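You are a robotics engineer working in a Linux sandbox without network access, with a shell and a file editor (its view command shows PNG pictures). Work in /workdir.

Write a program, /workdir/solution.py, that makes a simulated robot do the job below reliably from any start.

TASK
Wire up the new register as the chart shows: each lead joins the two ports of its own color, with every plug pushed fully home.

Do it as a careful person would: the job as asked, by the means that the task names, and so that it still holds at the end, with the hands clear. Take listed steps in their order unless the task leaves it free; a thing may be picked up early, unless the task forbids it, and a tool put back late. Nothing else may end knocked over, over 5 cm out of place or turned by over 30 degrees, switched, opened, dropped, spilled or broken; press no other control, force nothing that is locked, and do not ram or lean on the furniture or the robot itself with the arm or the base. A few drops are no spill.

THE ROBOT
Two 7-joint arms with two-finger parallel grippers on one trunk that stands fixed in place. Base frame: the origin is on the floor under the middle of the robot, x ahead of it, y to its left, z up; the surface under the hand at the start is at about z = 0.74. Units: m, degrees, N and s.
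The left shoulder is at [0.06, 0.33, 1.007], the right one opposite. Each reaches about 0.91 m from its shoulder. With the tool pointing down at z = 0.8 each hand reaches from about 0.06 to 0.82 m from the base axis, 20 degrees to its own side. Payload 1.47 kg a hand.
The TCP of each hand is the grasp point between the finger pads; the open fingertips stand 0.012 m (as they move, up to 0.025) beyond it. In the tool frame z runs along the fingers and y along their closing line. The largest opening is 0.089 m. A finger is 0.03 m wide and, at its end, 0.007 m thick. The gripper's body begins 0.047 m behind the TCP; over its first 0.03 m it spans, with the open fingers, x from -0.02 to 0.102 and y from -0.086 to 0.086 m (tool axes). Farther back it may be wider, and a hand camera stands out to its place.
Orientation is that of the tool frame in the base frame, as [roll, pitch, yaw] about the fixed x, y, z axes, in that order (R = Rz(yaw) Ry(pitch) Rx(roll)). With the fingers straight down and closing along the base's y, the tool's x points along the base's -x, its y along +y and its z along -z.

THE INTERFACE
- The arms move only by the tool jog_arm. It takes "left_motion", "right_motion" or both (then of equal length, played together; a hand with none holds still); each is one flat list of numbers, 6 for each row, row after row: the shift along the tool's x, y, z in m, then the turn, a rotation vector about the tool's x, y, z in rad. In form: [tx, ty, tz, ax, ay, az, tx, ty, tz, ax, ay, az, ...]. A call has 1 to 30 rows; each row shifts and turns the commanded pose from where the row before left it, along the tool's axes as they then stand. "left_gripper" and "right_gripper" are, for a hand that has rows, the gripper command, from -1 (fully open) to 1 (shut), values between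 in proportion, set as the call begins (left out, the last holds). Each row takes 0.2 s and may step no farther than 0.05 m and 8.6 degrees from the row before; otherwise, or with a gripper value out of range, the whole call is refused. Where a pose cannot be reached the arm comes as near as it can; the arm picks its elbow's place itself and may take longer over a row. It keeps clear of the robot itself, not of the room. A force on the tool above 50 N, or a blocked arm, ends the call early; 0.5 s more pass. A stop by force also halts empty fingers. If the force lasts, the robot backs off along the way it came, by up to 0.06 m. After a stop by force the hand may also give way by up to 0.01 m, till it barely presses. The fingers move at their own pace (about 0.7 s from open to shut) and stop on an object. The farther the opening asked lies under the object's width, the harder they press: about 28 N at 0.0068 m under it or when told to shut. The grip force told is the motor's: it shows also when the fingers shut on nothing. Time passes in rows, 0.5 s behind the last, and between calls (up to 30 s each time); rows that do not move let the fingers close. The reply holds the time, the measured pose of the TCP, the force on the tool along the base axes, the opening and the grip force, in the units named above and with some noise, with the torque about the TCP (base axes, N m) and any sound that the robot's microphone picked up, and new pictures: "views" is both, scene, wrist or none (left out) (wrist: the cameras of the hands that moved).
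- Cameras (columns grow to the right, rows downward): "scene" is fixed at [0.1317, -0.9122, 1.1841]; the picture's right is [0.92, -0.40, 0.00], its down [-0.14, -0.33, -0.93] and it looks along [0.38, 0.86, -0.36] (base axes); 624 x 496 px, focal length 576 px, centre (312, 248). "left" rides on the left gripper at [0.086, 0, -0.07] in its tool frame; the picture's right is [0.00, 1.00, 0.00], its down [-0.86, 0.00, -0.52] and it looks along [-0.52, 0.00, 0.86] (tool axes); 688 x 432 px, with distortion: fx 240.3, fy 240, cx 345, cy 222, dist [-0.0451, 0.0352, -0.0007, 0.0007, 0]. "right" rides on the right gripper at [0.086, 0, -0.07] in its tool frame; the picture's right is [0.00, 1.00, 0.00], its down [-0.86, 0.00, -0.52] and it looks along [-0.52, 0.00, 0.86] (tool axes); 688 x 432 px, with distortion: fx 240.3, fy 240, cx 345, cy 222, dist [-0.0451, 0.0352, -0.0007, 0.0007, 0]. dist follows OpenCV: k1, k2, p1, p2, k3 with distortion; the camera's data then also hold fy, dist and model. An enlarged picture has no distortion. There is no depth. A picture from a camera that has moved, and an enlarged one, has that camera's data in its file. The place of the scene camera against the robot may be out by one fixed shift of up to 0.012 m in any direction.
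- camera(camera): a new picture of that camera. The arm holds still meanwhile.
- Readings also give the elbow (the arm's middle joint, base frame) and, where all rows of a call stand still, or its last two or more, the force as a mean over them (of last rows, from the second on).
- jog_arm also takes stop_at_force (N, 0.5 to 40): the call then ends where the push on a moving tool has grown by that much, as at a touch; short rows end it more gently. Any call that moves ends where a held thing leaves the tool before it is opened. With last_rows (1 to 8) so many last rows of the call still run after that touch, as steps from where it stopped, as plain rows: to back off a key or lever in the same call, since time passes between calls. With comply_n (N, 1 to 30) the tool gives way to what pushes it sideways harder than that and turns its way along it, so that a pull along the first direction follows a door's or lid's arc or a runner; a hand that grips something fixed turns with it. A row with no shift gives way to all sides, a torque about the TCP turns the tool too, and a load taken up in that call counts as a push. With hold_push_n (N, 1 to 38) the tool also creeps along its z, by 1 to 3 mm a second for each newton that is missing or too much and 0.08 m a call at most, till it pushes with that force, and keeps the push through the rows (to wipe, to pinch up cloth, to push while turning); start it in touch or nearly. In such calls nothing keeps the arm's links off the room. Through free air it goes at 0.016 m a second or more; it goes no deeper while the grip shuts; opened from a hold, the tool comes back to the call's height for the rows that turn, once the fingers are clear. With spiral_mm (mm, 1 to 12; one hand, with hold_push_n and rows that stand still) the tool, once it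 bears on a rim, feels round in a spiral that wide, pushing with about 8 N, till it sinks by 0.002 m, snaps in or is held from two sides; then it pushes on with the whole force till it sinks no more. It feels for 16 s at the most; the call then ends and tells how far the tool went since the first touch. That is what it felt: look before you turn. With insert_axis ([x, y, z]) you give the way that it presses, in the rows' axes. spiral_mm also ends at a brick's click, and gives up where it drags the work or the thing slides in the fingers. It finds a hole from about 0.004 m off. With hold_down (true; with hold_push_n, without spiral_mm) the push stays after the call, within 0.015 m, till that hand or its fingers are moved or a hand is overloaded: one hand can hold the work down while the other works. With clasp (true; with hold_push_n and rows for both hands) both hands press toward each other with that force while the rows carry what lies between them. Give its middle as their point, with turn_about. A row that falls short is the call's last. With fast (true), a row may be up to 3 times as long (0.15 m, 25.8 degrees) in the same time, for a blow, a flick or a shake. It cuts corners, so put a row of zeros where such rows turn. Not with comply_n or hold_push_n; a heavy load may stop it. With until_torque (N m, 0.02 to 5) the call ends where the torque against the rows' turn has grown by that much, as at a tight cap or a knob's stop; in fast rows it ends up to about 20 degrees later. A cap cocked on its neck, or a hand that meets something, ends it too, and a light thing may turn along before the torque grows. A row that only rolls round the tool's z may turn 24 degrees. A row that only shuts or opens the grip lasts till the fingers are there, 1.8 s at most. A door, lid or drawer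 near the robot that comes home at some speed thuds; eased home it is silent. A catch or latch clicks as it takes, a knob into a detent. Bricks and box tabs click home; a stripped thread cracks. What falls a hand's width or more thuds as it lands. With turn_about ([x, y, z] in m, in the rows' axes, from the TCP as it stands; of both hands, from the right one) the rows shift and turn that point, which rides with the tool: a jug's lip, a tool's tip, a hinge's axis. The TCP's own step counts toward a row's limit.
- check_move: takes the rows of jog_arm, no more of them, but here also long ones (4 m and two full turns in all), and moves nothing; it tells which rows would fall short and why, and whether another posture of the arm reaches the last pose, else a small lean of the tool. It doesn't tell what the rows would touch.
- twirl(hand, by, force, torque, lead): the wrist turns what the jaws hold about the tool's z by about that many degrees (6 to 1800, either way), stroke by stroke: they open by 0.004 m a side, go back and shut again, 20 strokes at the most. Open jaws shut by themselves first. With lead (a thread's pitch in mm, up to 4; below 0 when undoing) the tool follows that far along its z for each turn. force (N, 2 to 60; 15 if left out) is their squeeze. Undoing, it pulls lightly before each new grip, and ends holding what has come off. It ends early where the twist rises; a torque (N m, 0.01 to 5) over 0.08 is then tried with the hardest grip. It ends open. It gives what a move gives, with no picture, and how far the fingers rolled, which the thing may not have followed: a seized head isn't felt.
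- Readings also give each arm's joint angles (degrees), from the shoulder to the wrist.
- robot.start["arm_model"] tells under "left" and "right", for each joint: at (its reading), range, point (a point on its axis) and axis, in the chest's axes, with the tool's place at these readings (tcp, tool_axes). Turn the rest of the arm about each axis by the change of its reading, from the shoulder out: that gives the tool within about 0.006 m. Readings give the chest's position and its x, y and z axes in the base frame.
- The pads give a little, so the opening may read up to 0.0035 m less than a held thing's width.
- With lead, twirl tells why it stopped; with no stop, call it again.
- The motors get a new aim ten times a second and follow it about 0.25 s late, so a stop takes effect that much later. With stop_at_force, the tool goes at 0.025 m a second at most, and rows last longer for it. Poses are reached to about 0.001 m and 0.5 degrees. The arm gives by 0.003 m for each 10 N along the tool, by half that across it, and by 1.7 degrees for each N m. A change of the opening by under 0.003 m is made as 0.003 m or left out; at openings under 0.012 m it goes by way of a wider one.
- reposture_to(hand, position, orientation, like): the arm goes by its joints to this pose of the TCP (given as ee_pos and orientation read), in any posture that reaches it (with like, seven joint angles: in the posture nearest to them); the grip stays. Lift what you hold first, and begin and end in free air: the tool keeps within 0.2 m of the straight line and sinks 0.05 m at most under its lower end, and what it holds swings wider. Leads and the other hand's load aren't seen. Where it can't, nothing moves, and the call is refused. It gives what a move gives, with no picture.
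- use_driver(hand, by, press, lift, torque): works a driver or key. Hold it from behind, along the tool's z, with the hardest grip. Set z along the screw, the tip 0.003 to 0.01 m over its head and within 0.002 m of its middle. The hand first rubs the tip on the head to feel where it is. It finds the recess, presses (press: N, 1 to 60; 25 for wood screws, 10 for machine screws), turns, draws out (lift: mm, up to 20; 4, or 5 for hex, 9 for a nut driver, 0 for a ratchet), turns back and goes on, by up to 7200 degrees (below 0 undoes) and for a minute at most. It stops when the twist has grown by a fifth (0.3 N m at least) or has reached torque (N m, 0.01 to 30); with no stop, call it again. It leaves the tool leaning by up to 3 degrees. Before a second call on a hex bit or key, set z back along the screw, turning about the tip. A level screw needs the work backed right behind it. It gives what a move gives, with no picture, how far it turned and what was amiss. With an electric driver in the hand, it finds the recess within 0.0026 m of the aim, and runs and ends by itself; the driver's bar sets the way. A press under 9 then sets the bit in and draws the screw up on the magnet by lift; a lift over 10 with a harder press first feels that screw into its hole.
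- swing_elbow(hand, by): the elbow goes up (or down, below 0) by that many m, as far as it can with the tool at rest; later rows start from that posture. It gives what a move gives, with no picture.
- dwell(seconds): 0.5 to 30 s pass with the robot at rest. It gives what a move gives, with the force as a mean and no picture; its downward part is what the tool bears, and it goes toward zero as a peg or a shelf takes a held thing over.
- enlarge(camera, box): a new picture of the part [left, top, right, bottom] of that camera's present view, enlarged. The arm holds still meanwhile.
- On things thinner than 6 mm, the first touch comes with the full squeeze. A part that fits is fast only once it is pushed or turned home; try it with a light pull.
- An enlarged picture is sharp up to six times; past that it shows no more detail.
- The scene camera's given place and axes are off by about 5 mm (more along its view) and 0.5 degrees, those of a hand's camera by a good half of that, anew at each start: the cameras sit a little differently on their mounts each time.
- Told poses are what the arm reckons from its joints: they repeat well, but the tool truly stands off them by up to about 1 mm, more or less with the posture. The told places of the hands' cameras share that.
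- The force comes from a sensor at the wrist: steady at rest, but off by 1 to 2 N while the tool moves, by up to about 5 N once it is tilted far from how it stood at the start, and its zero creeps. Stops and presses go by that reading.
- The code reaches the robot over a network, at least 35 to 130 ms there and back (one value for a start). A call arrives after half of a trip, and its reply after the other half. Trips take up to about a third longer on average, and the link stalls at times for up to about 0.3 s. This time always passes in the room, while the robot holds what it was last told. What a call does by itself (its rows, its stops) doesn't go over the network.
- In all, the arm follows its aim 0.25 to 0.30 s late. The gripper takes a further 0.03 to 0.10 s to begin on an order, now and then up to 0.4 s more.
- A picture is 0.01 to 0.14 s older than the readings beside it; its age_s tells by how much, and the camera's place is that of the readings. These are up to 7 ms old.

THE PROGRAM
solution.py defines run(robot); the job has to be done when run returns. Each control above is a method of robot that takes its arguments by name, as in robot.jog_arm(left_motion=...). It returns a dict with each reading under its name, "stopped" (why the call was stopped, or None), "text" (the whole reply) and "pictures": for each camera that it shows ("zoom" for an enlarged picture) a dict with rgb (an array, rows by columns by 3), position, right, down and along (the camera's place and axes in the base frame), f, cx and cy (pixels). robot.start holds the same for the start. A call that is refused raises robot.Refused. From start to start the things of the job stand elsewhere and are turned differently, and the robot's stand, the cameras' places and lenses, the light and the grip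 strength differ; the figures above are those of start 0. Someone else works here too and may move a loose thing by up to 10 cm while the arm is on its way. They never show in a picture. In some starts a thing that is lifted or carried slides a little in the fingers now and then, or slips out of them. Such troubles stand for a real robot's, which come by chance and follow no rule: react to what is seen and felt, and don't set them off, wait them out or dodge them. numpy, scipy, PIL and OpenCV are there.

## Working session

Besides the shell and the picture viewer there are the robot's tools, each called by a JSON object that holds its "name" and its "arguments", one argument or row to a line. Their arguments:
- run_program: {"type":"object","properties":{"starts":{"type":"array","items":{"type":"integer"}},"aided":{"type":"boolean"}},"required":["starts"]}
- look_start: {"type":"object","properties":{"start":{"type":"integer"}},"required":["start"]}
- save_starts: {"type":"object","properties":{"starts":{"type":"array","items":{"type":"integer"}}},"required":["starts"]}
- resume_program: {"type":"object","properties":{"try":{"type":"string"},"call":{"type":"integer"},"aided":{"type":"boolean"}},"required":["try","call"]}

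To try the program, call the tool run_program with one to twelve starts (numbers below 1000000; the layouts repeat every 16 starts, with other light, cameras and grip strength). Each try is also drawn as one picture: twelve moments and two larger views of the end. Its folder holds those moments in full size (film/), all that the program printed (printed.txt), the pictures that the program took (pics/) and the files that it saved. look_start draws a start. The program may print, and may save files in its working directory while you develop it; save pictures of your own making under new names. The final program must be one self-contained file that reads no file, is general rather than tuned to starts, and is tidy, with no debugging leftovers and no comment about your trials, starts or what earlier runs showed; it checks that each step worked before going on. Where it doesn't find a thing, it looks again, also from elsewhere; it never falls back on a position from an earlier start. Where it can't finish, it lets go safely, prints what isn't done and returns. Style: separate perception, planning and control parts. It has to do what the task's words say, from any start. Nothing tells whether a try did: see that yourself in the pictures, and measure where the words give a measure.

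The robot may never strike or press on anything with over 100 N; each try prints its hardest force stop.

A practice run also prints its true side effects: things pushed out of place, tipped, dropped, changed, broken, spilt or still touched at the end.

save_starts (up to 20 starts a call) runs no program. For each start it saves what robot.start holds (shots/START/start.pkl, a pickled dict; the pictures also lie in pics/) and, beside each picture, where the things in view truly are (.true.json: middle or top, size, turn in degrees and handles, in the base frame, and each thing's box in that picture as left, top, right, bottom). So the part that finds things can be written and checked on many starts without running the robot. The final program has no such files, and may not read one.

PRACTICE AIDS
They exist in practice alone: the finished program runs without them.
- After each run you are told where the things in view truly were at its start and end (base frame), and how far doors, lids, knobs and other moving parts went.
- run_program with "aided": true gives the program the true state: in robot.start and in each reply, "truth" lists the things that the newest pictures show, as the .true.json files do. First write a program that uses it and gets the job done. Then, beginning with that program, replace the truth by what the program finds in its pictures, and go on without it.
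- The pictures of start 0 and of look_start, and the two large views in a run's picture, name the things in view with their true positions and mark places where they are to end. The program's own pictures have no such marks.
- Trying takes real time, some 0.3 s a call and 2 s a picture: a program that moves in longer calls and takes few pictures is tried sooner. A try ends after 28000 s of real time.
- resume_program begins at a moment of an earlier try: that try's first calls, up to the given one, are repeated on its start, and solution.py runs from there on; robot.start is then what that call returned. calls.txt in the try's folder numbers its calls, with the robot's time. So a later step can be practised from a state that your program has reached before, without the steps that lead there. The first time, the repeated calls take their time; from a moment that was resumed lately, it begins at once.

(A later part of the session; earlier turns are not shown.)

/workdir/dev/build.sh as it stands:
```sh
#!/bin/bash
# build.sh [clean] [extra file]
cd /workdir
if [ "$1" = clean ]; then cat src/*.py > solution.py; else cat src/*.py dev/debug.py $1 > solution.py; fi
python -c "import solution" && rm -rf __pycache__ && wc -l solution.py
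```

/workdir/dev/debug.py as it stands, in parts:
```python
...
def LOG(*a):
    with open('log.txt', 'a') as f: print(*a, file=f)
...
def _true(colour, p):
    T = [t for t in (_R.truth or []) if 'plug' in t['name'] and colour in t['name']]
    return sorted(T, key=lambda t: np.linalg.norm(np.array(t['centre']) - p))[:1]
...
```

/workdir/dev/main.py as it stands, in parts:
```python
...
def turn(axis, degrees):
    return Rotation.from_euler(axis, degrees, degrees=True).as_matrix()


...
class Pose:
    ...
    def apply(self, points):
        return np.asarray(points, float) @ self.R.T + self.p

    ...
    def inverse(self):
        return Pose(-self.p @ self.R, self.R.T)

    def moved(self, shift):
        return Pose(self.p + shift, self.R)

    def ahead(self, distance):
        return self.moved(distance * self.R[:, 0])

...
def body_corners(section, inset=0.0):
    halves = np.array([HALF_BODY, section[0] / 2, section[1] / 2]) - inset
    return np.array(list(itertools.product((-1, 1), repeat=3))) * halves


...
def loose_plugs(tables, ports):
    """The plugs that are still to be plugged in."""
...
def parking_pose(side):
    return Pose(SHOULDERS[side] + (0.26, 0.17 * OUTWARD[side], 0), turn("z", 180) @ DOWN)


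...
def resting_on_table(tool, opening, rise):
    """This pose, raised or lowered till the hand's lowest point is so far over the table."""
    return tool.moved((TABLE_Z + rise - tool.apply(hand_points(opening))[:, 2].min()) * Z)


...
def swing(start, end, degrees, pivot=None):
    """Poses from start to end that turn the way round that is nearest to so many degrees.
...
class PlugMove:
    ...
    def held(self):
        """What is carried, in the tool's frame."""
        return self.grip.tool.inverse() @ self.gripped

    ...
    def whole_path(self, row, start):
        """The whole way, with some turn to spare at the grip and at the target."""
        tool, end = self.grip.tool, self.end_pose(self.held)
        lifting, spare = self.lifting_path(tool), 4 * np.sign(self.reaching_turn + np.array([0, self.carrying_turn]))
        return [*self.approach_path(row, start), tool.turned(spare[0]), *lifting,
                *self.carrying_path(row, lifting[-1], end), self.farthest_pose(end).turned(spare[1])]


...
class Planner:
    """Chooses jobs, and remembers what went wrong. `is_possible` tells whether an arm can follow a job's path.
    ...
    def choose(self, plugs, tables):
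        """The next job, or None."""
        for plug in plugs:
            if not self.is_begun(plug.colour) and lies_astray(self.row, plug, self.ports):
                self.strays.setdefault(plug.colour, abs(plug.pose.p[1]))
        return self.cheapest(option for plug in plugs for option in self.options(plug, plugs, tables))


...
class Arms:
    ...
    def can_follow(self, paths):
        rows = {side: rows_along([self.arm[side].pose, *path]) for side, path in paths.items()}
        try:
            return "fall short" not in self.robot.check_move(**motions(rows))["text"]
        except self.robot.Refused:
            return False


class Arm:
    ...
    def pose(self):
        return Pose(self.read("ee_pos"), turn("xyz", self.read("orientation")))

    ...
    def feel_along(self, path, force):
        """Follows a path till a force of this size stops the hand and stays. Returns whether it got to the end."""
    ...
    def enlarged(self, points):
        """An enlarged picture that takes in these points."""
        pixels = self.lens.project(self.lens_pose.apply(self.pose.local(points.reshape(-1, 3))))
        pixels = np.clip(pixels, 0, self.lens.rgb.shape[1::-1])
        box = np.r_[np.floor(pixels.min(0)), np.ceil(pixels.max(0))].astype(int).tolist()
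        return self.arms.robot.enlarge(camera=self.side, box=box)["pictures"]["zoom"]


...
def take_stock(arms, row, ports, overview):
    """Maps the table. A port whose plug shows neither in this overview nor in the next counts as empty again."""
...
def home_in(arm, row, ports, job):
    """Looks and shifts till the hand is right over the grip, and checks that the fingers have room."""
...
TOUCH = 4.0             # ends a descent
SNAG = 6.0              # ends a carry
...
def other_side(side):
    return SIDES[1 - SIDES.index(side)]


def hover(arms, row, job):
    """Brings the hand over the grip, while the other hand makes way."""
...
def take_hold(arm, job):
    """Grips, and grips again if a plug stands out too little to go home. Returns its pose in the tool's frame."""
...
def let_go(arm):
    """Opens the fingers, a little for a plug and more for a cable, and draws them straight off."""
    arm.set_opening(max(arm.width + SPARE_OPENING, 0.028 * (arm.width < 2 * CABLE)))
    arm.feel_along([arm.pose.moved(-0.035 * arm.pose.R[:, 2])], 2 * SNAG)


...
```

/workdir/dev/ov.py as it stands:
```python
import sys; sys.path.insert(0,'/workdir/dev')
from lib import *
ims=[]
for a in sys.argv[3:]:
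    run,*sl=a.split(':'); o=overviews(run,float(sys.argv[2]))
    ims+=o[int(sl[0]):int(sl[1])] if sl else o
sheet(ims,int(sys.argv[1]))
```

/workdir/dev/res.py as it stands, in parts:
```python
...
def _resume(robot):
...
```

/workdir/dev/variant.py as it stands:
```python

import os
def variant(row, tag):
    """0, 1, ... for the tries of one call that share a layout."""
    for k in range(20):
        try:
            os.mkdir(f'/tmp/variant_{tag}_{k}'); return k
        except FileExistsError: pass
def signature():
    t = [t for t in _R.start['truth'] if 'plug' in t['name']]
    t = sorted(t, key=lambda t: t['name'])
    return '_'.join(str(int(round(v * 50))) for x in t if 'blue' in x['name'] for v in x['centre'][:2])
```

View /tmp/a.png

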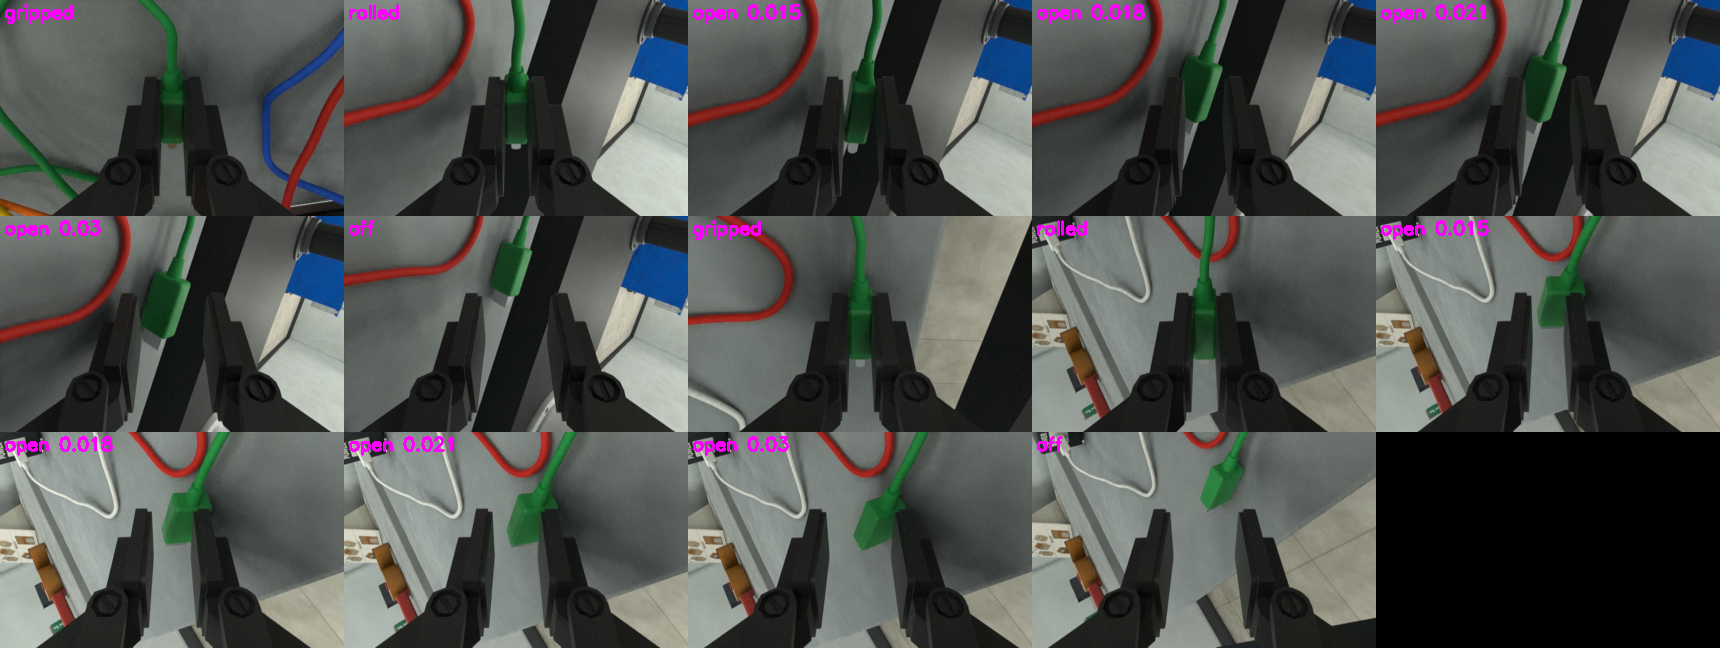

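```bash
cd /workdir; cat > /tmp/s1.py <<'E'

def snap(arm, tag):
    arm.enlarged(arm.pose.apply(body_corners((0.09, 0.02), -0.04) + (0, 0, 0.03)))
    LOG('SNAP', tag, [(t['centre'], t['tilt'], t['foot_top_z']) for t in _true('green', arm.pose.p)], arm.width)
def _run(robot):
    arms, row, ports = _resume(robot)
    v = variant(row, 'curl')
    roll, over, heading = [(52, 52, -20), (-52, -52, -20), (52, 105, 0)][v]
    def is_possible(job):
        idle = other_side(job.side)
        return arms.can_follow({job.side: job.whole_path(row, arms.arm[job.side].pose), idle: [parking_pose(idle)]})
    planner = Planner(row, ports, is_possible)
    tables = take_stock(arms, row, ports, 0); plugs = loose_plugs(tables, ports)
    planner.on_their_sides += plugs
    job = planner.choose(plugs, tables); arm = arms.arm[job.side]
    hover(arms, row, job); job = home_in(arm, row, ports, job); held = take_hold(arm, job); snap(arm, 'gripped')
    def tool(p, yaw, r, h): return resting_on_table(Pose(p, turn('z', yaw) @ turn('x', r)) @ held.inverse(), 0.025, h)
    T = job.target; goal = row.apply([-0.14, -0.02, 0])
    arm.feel_along([arm.pose.moved(0.08 * Z), tool(T.p, T.yaw, 0, 0.07), tool(T.ahead(0.09).p, T.yaw, 0, 0.07)], SNAG)
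    first, last = tool(T.ahead(-0.01).p, T.yaw, over, 0.02), tool(goal, heading, over, 0.02)
    arm.feel_along([tool(T.p, T.yaw, 0, 0.07), first, *swing(first, last, heading - T.yaw)], 8); snap(arm, 'curled'); robot.camera(camera='scene')
    arm.feel_along([tool(goal, heading, roll, 0.02), tool(goal, heading, roll, 0.002)], TOUCH); snap(arm, 'down')
    let_go(arm); snap(arm, 'off')
    tables = take_stock(arms, row, ports, 0); plugs = loose_plugs(tables, ports)
E
python dev/res.py 034_124:623:8 dev/variant.py /tmp/s1.py
```

```text
2126 solution.py
```

{"name": "resume_program", "arguments": {
  "try": "034_start124",
  "call": 623,
  "aided": true
}}

```text
start 124: the program ran to its end; ended at 1280 s after 28 calls; force stops 0; side effects: none; picture: runs/039_start124/film.png
truly, at the start (base frame, m): white lead middle [0.35, 0.121, 0.743]; white plug middle [0.34, -0.048, 0.746], turned -177.0 degrees; white plug middle [0.376, 0.008, 0.746], turned -177.0 degrees; blue lead middle [0.412, -0.325, 0.744]; blue plug middle [0.454, -0.159, 0.745], turned -24.0 degrees; blue plug middle [0.47, -0.231, 0.745], turned -8.0 degrees; red lead middle [0.291, 0.16, 0.743]; red plug middle [0.275, -0.008, 0.745], turned -179.0 degrees; red plug middle [0.314, 0.046, 0.745], turned -179.0 degrees; green lead middle [0.386, -0.34, 0.744]; green plug middle [0.367, -0.172, 0.745], turned -2.0 degrees; green plug middle [0.404, -0.227, 0.746], turned -2.0 degrees; orange lead middle [0.494, 0.134, 0.743]; orange plug middle [0.446, -0.027, 0.747], turned 163.0 degrees; orange plug middle [0.499, 0.014, 0.747], turned 163.0 degrees; yellow lead middle [0.254, -0.307, 0.742]
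truly, at the end (base frame, m): white lead middle [0.42, 0.173, 0.757]; white plug middle [0.534, 0.01, 0.776], turned -90.0 degrees; white plug middle [0.534, 0.325, 0.776], turned -89.0 degrees; blue lead middle [0.44, 0.049, 0.756]; blue plug middle [0.533, 0.234, 0.776], turned -87.0 degrees; blue plug middle [0.533, -0.033, 0.775], turned -92.0 degrees; red lead middle [0.404, 0.04, 0.753]; red plug middle [0.533, -0.078, 0.776], turned -90.0 degrees; red plug middle [0.533, 0.118, 0.775], turned -90.0 degrees; green lead middle [0.387, -0.167, 0.757]; green plug middle [0.375, -0.052, 0.75], turned -107.0 degrees; green plug middle [0.533, -0.304, 0.776], turned -92.0 degrees; orange lead middle [0.415, -0.3, 0.756]; orange plug middle [0.535, -0.415, 0.776], turned -90.0 degrees; orange plug middle [0.535, -0.166, 0.776], turned -89.0 degrees; yellow lead middle [0.42, -0.366, 0.755]
clock 1280.1 calls 28
```

{"name": "resume_program", "arguments": {
  "try": "034_start124",
  "call": 623,
  "aided": true
}}

```text
start 124: the program ran to its end; ended at 1282 s after 27 calls; force stops 0; side effects: none; picture: runs/040_start124/film.png
truly, at the start (base frame, m): white lead middle [0.35, 0.121, 0.743]; white plug middle [0.34, -0.048, 0.746], turned -177.0 degrees; white plug middle [0.376, 0.008, 0.746], turned -177.0 degrees; blue lead middle [0.412, -0.325, 0.744]; blue plug middle [0.454, -0.159, 0.745], turned -24.0 degrees; blue plug middle [0.47, -0.231, 0.745], turned -8.0 degrees; red lead middle [0.291, 0.16, 0.743]; red plug middle [0.275, -0.008, 0.745], turned -179.0 degrees; red plug middle [0.314, 0.046, 0.745], turned -179.0 degrees; green lead middle [0.386, -0.34, 0.744]; green plug middle [0.367, -0.172, 0.745],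 turned -2.0 degrees; green plug middle [0.404, -0.227, 0.746], turned -2.0 degrees; orange lead middle [0.494, 0.134, 0.743]; orange plug middle [0.446, -0.027, 0.747], turned 163.0 degrees; orange plug middle [0.499, 0.014, 0.747], turned 163.0 degrees; yellow lead middle [0.254, -0.307, 0.742]
truly, at the end (base frame, m): white lead middle [0.42, 0.173, 0.757]; white plug middle [0.534, 0.01, 0.776], turned -90.0 degrees; white plug middle [0.534, 0.325, 0.776], turned -89.0 degrees; blue lead middle [0.44, 0.049, 0.756]; blue plug middle [0.533, 0.234, 0.776], turned -87.0 degrees; blue plug middle [0.533, -0.033, 0.775], turned -92.0 degrees; red lead middle [0.404, 0.039, 0.753]; red plug middle [0.533, -0.078, 0.776], turned -90.0 degrees; red plug middle [0.533, 0.118, 0.775], turned -90.0 degrees; green lead middle [0.39, -0.157, 0.759]; green plug middle [0.397, -0.119, 0.75], turned -160.0 degrees; green plug middle [0.533, -0.304, 0.776], turned -93.0 degrees; orange lead middle [0.415, -0.3, 0.756]; orange plug middle [0.535, -0.415, 0.776], turned -90.0 degrees; orange plug middle [0.535, -0.166, 0.776], turned -89.0 degrees; yellow lead middle [0.42, -0.366, 0.755]
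clock 1282.1 calls 27
```

```bash
cd /workdir; grep SNAP runs/039_start124/log.txt runs/040_start124/log.txt | cut -c6-; python dev/ov.py 2 0.6 039_start124:1:2 040_start124:1:2
```

```text
039_start124/log.txt:SNAP gripped [([0.419, -0.114, 0.751], 82, [0.739, 0.763])] 0.0108
039_start124/log.txt:SNAP curled [([0.406, -0.117, 0.777], 85, [0.765, 0.789])] 0.0112
039_start124/log.txt:SNAP down [([0.407, -0.119, 0.76], 85, [0.748, 0.772])] 0.0112
039_start124/log.txt:SNAP off [([0.377, -0.056, 0.75], 86, [0.739, 0.761])] 0.0208
040_start124/log.txt:SNAP gripped [([0.419, -0.114, 0.751], 82, [0.739, 0.764])] 0.0108
040_start124/log.txt:SNAP curled [([0.408, -0.113, 0.775], 85, [0.764, 0.787])] 0.0112
040_start124/log.txt:SNAP down [([0.408, -0.115, 0.76], 85, [0.748, 0.772])] 0.0112
040_start124/log.txt:SNAP off [([0.397, -0.119, 0.75], 90, [0.74, 0.76])] 0.0208
```

View /tmp/a.png

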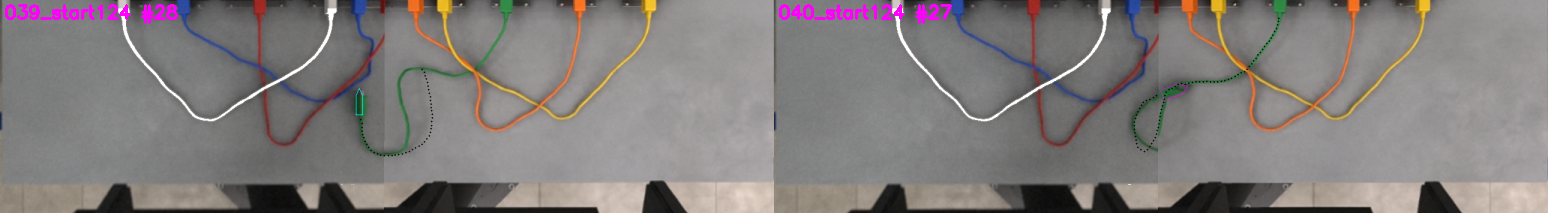

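```bash
cd /workdir; ls; wc -l src/*.py; ls old dev; cat dev/build.sh; ls runs | tail -5; df -h . | tail -1
```

```text
dev
old
pics
runs
shots
solution.py
src
start0
  194 src/00_head.py
  136 src/10_camera.py
  143 src/20_ports.py
  378 src/30_plugs.py
  667 src/40_plan.py
  485 src/50_control.py
 2003 total
dev:
base.py
build.sh
debug.py
ed.py
geo.py
hv.py
lib.py
main.py
mont.py
ov.py
rd.py
replay.py
res.py
rl.py
rs.py
show.sh
sk.py
snaps.py
sum.sh
variant.py

old:
src_v11
src_v12
src_v4
src_v5
src_v6
src_v7
src_v8
src_v9
#!/bin/bash
# build.sh [clean] [extra file]
cd /workdir
if [ "$1" = clean ]; then cat src/*.py > solution.py; else cat src/*.py dev/debug.py $1 > solution.py; fi
python -c "import solution" && rm -rf __pycache__ && wc -l solution.py
036_start124
037_start125
038_start124
039_start124
040_start124
/dev/vda        252G  3.0G   79G   4% /
```

```bash
cd /workdir; cat src/00_head.py; cat src/40_plan.py | head -330
```

```text
"""Wires up the register: each lead is plugged into the two ports of its own colour.

The hand cameras are first calibrated on the robot's own fingertips and the row of ports is
surveyed. Then, plug by plug: look at the table, choose a plug, a port and a hand, pick the plug
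up from above, line it up with the port in one enlarged picture and push it in till it snaps.
A plug that is covered, out of reach or badly turned is first moved to a better place.

Frames: a plug's x runs toward its tip, from the middle of its body; a port's x runs into the
device, from the middle of the hole; z is up in both. Units are m, degrees and N.
"""

import functools
import heapq
import itertools
from collections import Counter
from dataclasses import dataclass, field, replace

import cv2
import numpy as np
from scipy import ndimage
from scipy.spatial.transform import Rotation

# ----------------------------------------------------------------------------
# The things of the job and the hand
# ----------------------------------------------------------------------------


@dataclass(frozen=True)
class Shape:
    """A kind of plug: its body's section, its metal tip's length and the rim of its port."""
    width: float
    height: float
    tip: float
    rim: tuple
    is_round: bool = False


FLAT = Shape(0.018, 0.011, 0.009, (0.0146, 0.0071))
SQUARE = Shape(0.017, 0.014, 0.013, (0.0142, 0.0104))
BARREL = Shape(0.013, 0.013, 0.0095, (0.0066, 0.0066), is_round=True)
SHAPES = {"red": FLAT, "green": FLAT, "blue": FLAT, "orange": SQUARE, "yellow": SQUARE, "white": BARREL}
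HUES = {"red": (-20, 12), "orange": (12, 35), "yellow": (35, 70), "green": (95, 175), "blue": (195, 255)}

HALF_BODY = 0.016           # half the length of a plug's body
BODY_ROUNDING = 0.002
COLLAR = 0.010              # the strain relief behind the body
CABLE = 0.004               # diameter
LEAD_LENGTH = 0.47
LEG_LENGTH = 0.24           # of a folded lead, from its bend to its plugs
PATCH = (0.034, 0.026)      # the coloured field round a port

TABLE_Z = 0.74
PORT_Z = TABLE_Z + 0.0357
TABLE_DEPTH = 0.31          # from the devices' fronts to the table's edge
TABLE_HALF_LENGTH = 0.65
DEVICE_STEPS = ((0.0, 0.106), (0.032, 0.17), (0.12, 0.35))  # how far back the devices get how high

SIDES = ("left", "right")
OUTWARD = {"left": 1, "right": -1}
FULL_OPENING = 0.089
FINGER_END = 0.025          # beyond the TCP, with the fingers nearly shut
FINGER_HALF_WIDTH = 0.015
FINGER_THICKNESS = 0.008
SHOULDERS = {side: np.array([0.06, 0.33 * OUTWARD[side], 1.007]) for side in SIDES}
CAMERA_PLACE = np.array([0.086, 0.0, -0.07])
X, Y, Z = np.eye(3)

# ----------------------------------------------------------------------------
# Geometry
# ----------------------------------------------------------------------------


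def unit(vector):
    return np.asarray(vector, float) / np.linalg.norm(vector)


def turn(axis, degrees):
    return Rotation.from_euler(axis, degrees, degrees=True).as_matrix()


def wrap(degrees):
    return (degrees + 180) % 360 - 180


def azimuth(vector):
    return np.degrees(np.arctan2(vector[..., 1], vector[..., 0]))


def ramp(values, low, high):
    return np.clip((values - low) / (high - low), 0, 1)


def grid(xs, ys, z=0.0):
    """The points of a grid, shaped (len(xs), len(ys), 3)."""
    x, y = np.meshgrid(xs, ys, indexing="ij")
    return np.stack([x, y, np.full(x.shape, float(z))], -1)


@dataclass
class Pose:
    p: np.ndarray
    R: np.ndarray = field(default_factory=lambda: np.eye(3))

    def apply(self, points):
        return np.asarray(points, float) @ self.R.T + self.p

    def local(self, points):
        return (np.asarray(points, float) - self.p) @ self.R

    def __matmul__(self, other):
        return Pose(self.apply(other.p), self.R @ other.R)

    def inverse(self):
        return Pose(-self.p @ self.R, self.R.T)

    def moved(self, shift):
        return Pose(self.p + shift, self.R)

    def ahead(self, distance):
        return self.moved(distance * self.R[:, 0])

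    def at_height(self, z):
        return self.moved((z - self.p[2]) * Z)

    def turn_to(self, other):
        """The rotation vector, in this pose's axes, that leads to the other's orientation."""
        return Rotation.from_matrix(self.R.T @ other.R).as_rotvec()

    def gap_to(self, other):
        """Distance and angle to another pose."""
        return np.linalg.norm(other.p - self.p), np.degrees(np.linalg.norm(self.turn_to(other)))

    def turned(self, degrees, pivot=None):
        """This pose, turned about the vertical through itself or through a pivot."""
        R = turn("z", degrees)
        return Pose(self.p if pivot is None else pivot + R @ (self.p - pivot), R @ self.R)

    def toward(self, other, share):
        """The pose this share of the way to another."""
        return Pose(self.p + share * (other.p - self.p), self.R @ Rotation.from_rotvec(share * self.turn_to(other)).as_matrix())

    @property
    def yaw(self):
        return azimuth(self.R[:, 0])


def subdivide(path, step, angle):
    """The path with poses put in between, none farther from the last than this step and angle."""
    poses = [path[0]]
    for start, end in zip(path, path[1:]):
        distance, degrees = start.gap_to(end)
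        count = int(max(1, np.ceil(distance / step), np.ceil(degrees / angle)))
        poses += [start.toward(end, number / count) for number in range(1, count + 1)]
    return poses


@dataclass(eq=False)
class Port:
    colour: str
    pose: Pose
    filled: bool = False

    @property
    def seat(self):
        """The pose of a plug that is fully home."""
        return self.pose.ahead(-HALF_BODY)


@dataclass(eq=False)
class Plug:
    """A plug that lies on the table. `cable` follows its cable from the collar on, as far as it shows.

    Of a hidden plug only the cable shows, and its pose is a guess.
    """
    colour: str
    pose: Pose
    on_side: bool = False
    table: "TableMap" = None
    cable: np.ndarray = None
    is_hidden: bool = False

    @property
    def section(self):
        """Width and height as it lies."""
        shape = SHAPES[self.colour]
        return (shape.height, shape.width) if self.on_side else (shape.width, shape.height)


class Setback(Exception):
    """A step did not work; the plug is laid down and the table is looked at anew."""


class LiesOnItsSide(Setback):
    """The plug has to be rolled over before it can go into its port."""


# ----------------------------------------------------------------------------
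# Planning: poses and paths of the hand
# ----------------------------------------------------------------------------

DOWN = np.diag([-1.0, 1.0, -1.0])   # fingers down, the camera behind them
HOVER = 0.065                       # the height of the last look and of carrying
LANE = 0.10                         # this far from the devices the hand can turn freely
HIGH_CARRY = 0.22                   # a lead's second plug goes this high, so that its loop sweeps nothing
FIRST_TOW = np.array([-0.20, -0.03, 0.28])  # the far end of a tow: before, beyond and above the port
SECOND_TOW = np.array([-0.32, 0.03, 0.28])
STAND_OFF = 0.038                   # how far before its seat a plug is lined up
DRAW = 0.05                         # how far a plug is pulled out by its cable before it is lifted
GRIP_SETBACK = 0.005                # the fingers' middle behind that of the body
SPARE_OPENING = 0.010


def camera_pose(place, heading, tilt):
    """The tool's pose that puts its camera at this place. A tilt above zero lets it look farther ahead."""
    R = turn("z", heading) @ turn("y", -tilt) @ DOWN
    return Pose(np.asarray(place) - R @ CAMERA_PLACE, R)


def overview_pose(row, side, shift=(0.0, 0.0)):
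    """The pose from which a hand sees its half of the table, with its wrist in the middle of its range."""
    place = row.apply([shift[0] - 0.135, OUTWARD[side] * (0.27 + shift[1]), 0.36])
    return camera_pose(place, row.yaw + 180, -16)


def parking_pose(side):
    return Pose(SHOULDERS[side] + (0.26, 0.17 * OUTWARD[side], 0), turn("z", 180) @ DOWN)


def hand_points(opening):
    """The hand's outermost points, in the tool's frame; the first four are the fingers' ends."""
    finger, knuckle = opening / 2 + FINGER_THICKNESS, 0.054 + 0.36 * opening
    corners = [(0.015, finger, FINGER_END), (-0.015, finger, FINGER_END), (0.02, knuckle, -0.045),
               (-0.02, knuckle, -0.045), (-0.02, knuckle, -0.075), (0.02, knuckle, -0.075), (-0.038, 0.04, -0.077),
               (-0.053, 0.03, -0.083), (-0.053, 0.03, -0.12), (0.11, 0.03, -0.06), (0.11, 0.03, -0.11)]
    return np.array([(x, sign * y, z) for x, y, z in corners for sign in (1, -1)])


def is_clear(row, tool, opening):
    """Whether the hand keeps off the devices and their feet."""
    depth, _, height = row.local(tool.apply(hand_points(opening))).T
    in_device = [(depth > back - 0.005) & (height < top + 0.003) for back, top in DEVICE_STEPS]
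    return not np.any(in_device) and np.all(depth[:4] < -0.014)


def is_over_table(row, place):
    x, y, _ = row.local(place)
    return x > -TABLE_DEPTH - 0.005 and abs(y) < TABLE_HALF_LENGTH - 0.01


def resting_on_table(tool, opening, rise):
    """This pose, raised or lowered till the hand's lowest point is so far over the table."""
    return tool.moved((TABLE_Z + rise - tool.apply(hand_points(opening))[:, 2].min()) * Z)


def protrusion(held):
    """How far the body of a plug, given in the tool's frame, stands out before the fingers' ends."""
    return HALF_BODY - held.local(hand_points(0)[:4])[:, 0].max()


def in_lane(row, tool, distance=LANE):
    """This pose, drawn back from the devices to at least that distance."""
    return tool.moved(-max(row.local(tool.p)[0] + distance, 0) * row.R[:, 0])


def swing(start, end, degrees, pivot=None):
    """Poses from start to end that turn the way round that is nearest to so many degrees.

    They lie on a straight line or, with a pivot that they pass on the inside of the turn, on an arc about it.
    """
    degrees += wrap(end.yaw - start.yaw - degrees)
    shares = np.linspace(0, 1, 6)[1:]
    places = start.p + shares[:, None] * (end.p - start.p)
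    if pivot is not None:
        first, last = (complex(*(pose.p - pivot)[:2]) for pose in (start, end))
        arc = np.angle(last / first)
        if arc * degrees > 0:
            spokes = (abs(first) + shares * (abs(last) - abs(first))) * np.exp(1j * (np.angle(first) + shares * arc))
            places[:, :2] = pivot[:2] + np.c_[spokes.real, spokes.imag]
    return [Pose(place, end.turned((share - 1) * degrees).R) for place, share in zip(places, shares)]


@dataclass
class Grip:
    """Where and how the hand takes a plug or, if `piece` holds some of its points, a cable."""
    spot: Pose                  # its x runs along the plug or the cable, toward the tip
    width: float
    piece: np.ndarray = None
    way: float = 0.0            # along the cable, from the plug's collar
    tilt: float = 0.0           # the hand leans back by this much
    skew: float = 0.0           # and is turned against the plug by this much
    is_reversed: bool = False   # the camera is on the tip's side
    rise: float = 0.0005        # of the fingers' ends over the table
    spare: float = SPARE_OPENING
    entry: float = 0.0          # the fingers come down so far ahead, and push crossing cables off as they slide in
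    backing_cost: float = 0.2   # of an entry from behind, which leaves the lead on top of those cables
    cost: float = 0.0

    @property
    def is_on_cable(self):
        return self.piece is not None

    @property
    def opening(self):
        return self.width + self.spare + 1.6 * FINGER_HALF_WIDTH * np.tan(np.radians(abs(self.skew)))

    @property
    def tool(self):
        R = self.spot.R @ turn("z", self.skew + 180 * self.is_reversed) @ turn("y", -self.tilt) @ DOWN
        return resting_on_table(Pose(self.spot.p - (FINGER_END - 0.004) * R[:, 2], R), self.opening, self.rise)

    @property
    def slide(self):
        return self.entry * self.spot.R[:, 0]

    def is_near(self, other):
        return self.is_on_cable == other.is_on_cable and np.linalg.norm(self.spot.p - other.spot.p) < 0.012


@dataclass
class PlugMove:
    """A plug's way from `start` to a better place on the table. The other jobs are variations of it."""
    plug: Plug
    grip: Grip
    start: Pose
    target: Pose
    carrying_turn: float
    side: str = None
    reaching_turn: float = 0.0  # of the hand, from the overview to the grip
    cost: float = 0.0
    pivot: np.ndarray = None    # the lead's bend, which stays put if the plug goes round it
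    rise: float = 0.0           # of the way, over the usual height of carrying

    @property
    def gripped(self):
        """The plug's pose once the fingers are shut and have turned it their way."""
        return self.start.turned(self.grip.skew, self.grip.spot.p)

    @property
    def held(self):
        """What is carried, in the tool's frame."""
        return self.grip.tool.inverse() @ self.gripped

    def approach_path(self, row, start):
        """From high over the table to the hover over the grip."""
        hover = self.grip.tool.moved(HOVER * Z)
        return swing(start, in_lane(row, hover.moved(0.04 * Z), 0.14), self.reaching_turn) + [hover]

    def lifting_path(self, start):
        """From the grip to the height of carrying. A plug that is covered is first drawn free."""
        if self.grip.entry:
            drawn = start.moved(0.012 * Z + self.grip.slide + 0.025 * unit(self.grip.slide))
            return [start.moved(0.003 * Z), drawn, drawn.at_height(start.p[2] + HOVER)]
        if not self.grip.is_on_cable:
            return [start.moved(HOVER * Z)]
        drawn = start.moved(0.01 * Z - DRAW * self.grip.spot.R[:, 0])
        return [start.moved(0.008 * Z), drawn, drawn.moved(0.02 * Z)]

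    def carrying_path(self, row, lifted, end):
        """Over the other leads and down."""
        above = end.at_height(max(lifted.p[2], end.p[2]))
        first, last = in_lane(row, lifted), in_lane(row, above)
        across = [first, *(in_lane(row, pose) for pose in swing(first, last, self.carrying_turn, self.pivot))]
        return [*(pose.moved(self.rise * Z) for pose in across), last, above, end]

    def end_pose(self, held):
        return resting_on_table(self.target @ held.inverse(), self.grip.opening, max(self.grip.rise, 0) / 4 + 0.002)

    def farthest_pose(self, end):
        return end

    def key_poses(self):
        """The poses that ask most of the arm, each with the turn that is made from the grip on."""
        return [(self.grip.tool, 0), (self.end_pose(self.held), self.carrying_turn)]

    def whole_path(self, row, start):
        """The whole way, with some turn to spare at the grip and at the target."""
        tool, end = self.grip.tool, self.end_pose(self.held)
        lifting, spare = self.lifting_path(tool), 4 * np.sign(self.reaching_turn + np.array([0, self.carrying_turn]))
        return [*self.approach_path(row, start), tool.turned(spare[0]), *lifting,
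                *self.carrying_path(row, lifting[-1], end), self.farthest_pose(end).turned(spare[1])]


@dataclass
class Insertion(PlugMove):
    """A plug's way into its port."""
    port: Port = None

    def end_pose(self, held):
        return self.target.ahead(-STAND_OFF) @ held.inverse()

    def farthest_pose(self, end):
        return end.moved((STAND_OFF + 0.015) * self.target.R[:, 0])


@dataclass
class Tow(Insertion):
    """The way of a stray lead's first plug: up and past its port, to draw the lead out from under the others."""

    reach: np.ndarray = None

    def far_end(self, end):
        """The pose at which the hand turns back, and its turn against the pose at the port."""
        onward = -np.sign(self.port.pose.local(self.start.p)[1])
        return Pose(self.port.pose.apply(self.reach * (1, onward, 1)), end.turned(60 * onward).R), 60 * onward

    def carrying_path(self, row, lifted, end):
        far, turned = self.far_end(end)
        first, above = in_lane(row, lifted), end.at_height(lifted.p[2])
        out, back = swing(first, far, self.carrying_turn + turned), swing(far, in_lane(row, above), -turned)
        return [first, *out, *back, above, end]

    def key_poses(self):
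        far, turned = self.far_end(self.end_pose(self.held))
        return [(far, self.carrying_turn + turned), *super().key_poses()]


@dataclass
class Straightening(PlugMove):
    """The way of a plug that a kink in its lead keeps from lying flat: out till the lead is taut, and then down."""

    def carrying_path(self, row, lifted, end):
        return [*super().carrying_path(row, lifted, end)[:-1], self.farthest_pose(end)]

    def farthest_pose(self, end):
        return end.moved(0.09 * self.target.R[:, 0] + HOVER * Z)


@dataclass
class Haul(PlugMove):
    """The way of a cable whose plug hangs over the table's edge: up and in, far enough to bring the plug onto the table."""

    def lifting_path(self, start):
        return [start.moved(0.008 * Z), start.moved(0.04 * Z)]

    def carrying_path(self, row, lifted, end):
        return [end.moved(HIGH_CARRY * Z), end]


def stretch(side, tool):
    """How near a pose is to the end of the arm's reach; from 1 on it is beyond it."""
    return max(0, (np.linalg.norm(tool.p - 0.25 * tool.R[:, 2] - SHOULDERS[side]) - 0.60) / 0.15)


def strain(side, tool, turned):
    """The same, for the arm's reach and the wrist's range, if the hand has turned so far from the overview."""
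    wrist = abs(azimuth(tool.p - 0.25 * tool.R[:, 2] - SHOULDERS[side]) - 12 * OUTWARD[side] - turned)
    return max(stretch(side, tool), (wrist - 165) / 75)


def with_hands(row, job):
    """A job as either hand could do it, the easiest way first, but for what is plainly out of reach."""
    poses, jobs = job.key_poses(), []
    nearest = wrap(job.grip.tool.yaw - row.yaw)
    for side, reaching in itertools.product(SIDES, (nearest, nearest - np.copysign(360, nearest))):
        effort = max(strain(side, pose, reaching + turned) for pose, turned in poses)
        if effort < 1:
            cost = effort + 10 * max(effort - 0.7, 0) + abs(reaching) / 1000
            jobs.append(replace(job, side=side, reaching_turn=reaching, cost=cost))
    if jobs and is_clear(row, poses[-1][0], job.grip.opening):
        yield from sorted(jobs, key=lambda job: job.cost)


# ----------------------------------------------------------------------------
# Planning: grips
# ----------------------------------------------------------------------------

ROLL = 52               # a plug that is laid down at this lean falls off its side
SKEW = 16
ENTRIES = (0, *np.arange(0.02, 0.085, 0.01), *-np.arange(0.02, 0.065, 0.01))
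BLOCKED = 7.0           # a grip that costs this much for what lies in its way is not tried


def finger_area(grip, z, first=0.0, last=0.0, margin=0.0):
    """Points at this height that the open fingers cover on their way between two places ahead of the grip."""
    reach = FINGER_HALF_WIDTH + margin
    along = np.arange(min(first, last) - reach, max(first, last) + reach + 0.004, 0.002)
    beside = np.arange(grip.width / 2 + 0.002, grip.opening / 2 + FINGER_THICKNESS + margin, 0.0015)
    return grip.spot.at_height(TABLE_Z).apply(grid(along, np.r_[beside, -beside], z))


def obstruction(plug, grip):
    """The cost of what lies where the fingers come down, across what they are to grip, and between the two."""
    table, landing = plug.table, grip.spot.at_height(TABLE_Z).moved(grip.slide)
    foreign, clutter = (table.others[plug.colour], table.clutter) if grip.is_on_cable else surroundings(plug)

    def plugs_in(area):
        return np.mean(np.minimum(table.at(clutter, area), table.at(table.bodies, area)) > 0.5)

    along, span = np.arange(-FINGER_HALF_WIDTH, FINGER_HALF_WIDTH + 0.004, 0.002), grip.opening / 2 + FINGER_THICKNESS
    between = grid(along, np.linspace(-0.4, 0.4, 5) * grip.width, CABLE if grip.is_on_cable else plug.section[1])
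    cost = 6 * table.share(clutter, finger_area(grip, CABLE / 2, grip.entry, grip.entry))
    cost += min(80 * plugs_in(finger_area(grip, 2 * CABLE, grip.entry, grip.entry, 0.002)), 3)
    cost += min(30 * plugs_in(finger_area(grip, 2 * CABLE, grip.entry, grip.entry, 0.010)), 0.8)
    cost += 25 * table.share(foreign, landing.apply(between))
    cost += 25 * table.overhung(landing.apply(grid(along, np.linspace(-span, span, 21))), plug.colour)
    if not grip.entry:
        return cost + 1.5 * (not grip.is_on_cable and may_scoop(plug))
    cost += 6 * table.share(clutter, finger_area(grip, 3 * CABLE, grip.entry, grip.entry))
    cost += 40 * plugs_in(finger_area(grip, 2 * CABLE, grip.entry))
    cost += BLOCKED * table.is_at_seated_plug(finger_area(grip, 0, grip.entry))
    return cost + 0.3 + 7 * abs(grip.entry) + grip.backing_cost * (grip.entry < 0) + 0.3 * is_hemmed_in(plug, grip)


def may_scoop(plug):
    """Whether another lead may pass over a plug's front end, and be lifted with it."""
    nose = np.arange(HALF_BODY - 0.006, HALF_BODY + SHAPES[plug.colour].tip + 0.003, 0.002)
    above = np.array([grid(nose, np.linspace(-0.014, 0.014, 5), z) for z in np.linspace(0.008, PORT_Z - TABLE_Z, 5)])
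    return plug.table.share(surroundings(plug)[0], plug.pose.at_height(TABLE_Z).apply(above)) > 0.025


def is_hemmed_in(plug, grip):
    """Whether a cable shows where the fingers end up."""
    return plug.table.share(surroundings(plug)[1], finger_area(grip, CABLE / 2)) > 0.04


def best_entry(row, plug, grip):
    """The grip with its easiest entry, and the cost of what lies in the way of that."""
    entries = [replace(grip, entry=entry) for entry in ((0,) if grip.is_on_cable else ENTRIES)]
    costs = [obstruction(plug, entry) if has_room(row, entry) else BLOCKED for entry in entries]
    return entries[np.argmin(costs)], min(costs)


def has_room(row, grip):
    shifts = [slide + rise * Z for slide in (0, grip.slide) for rise in (0, 0.03, HOVER)]
```

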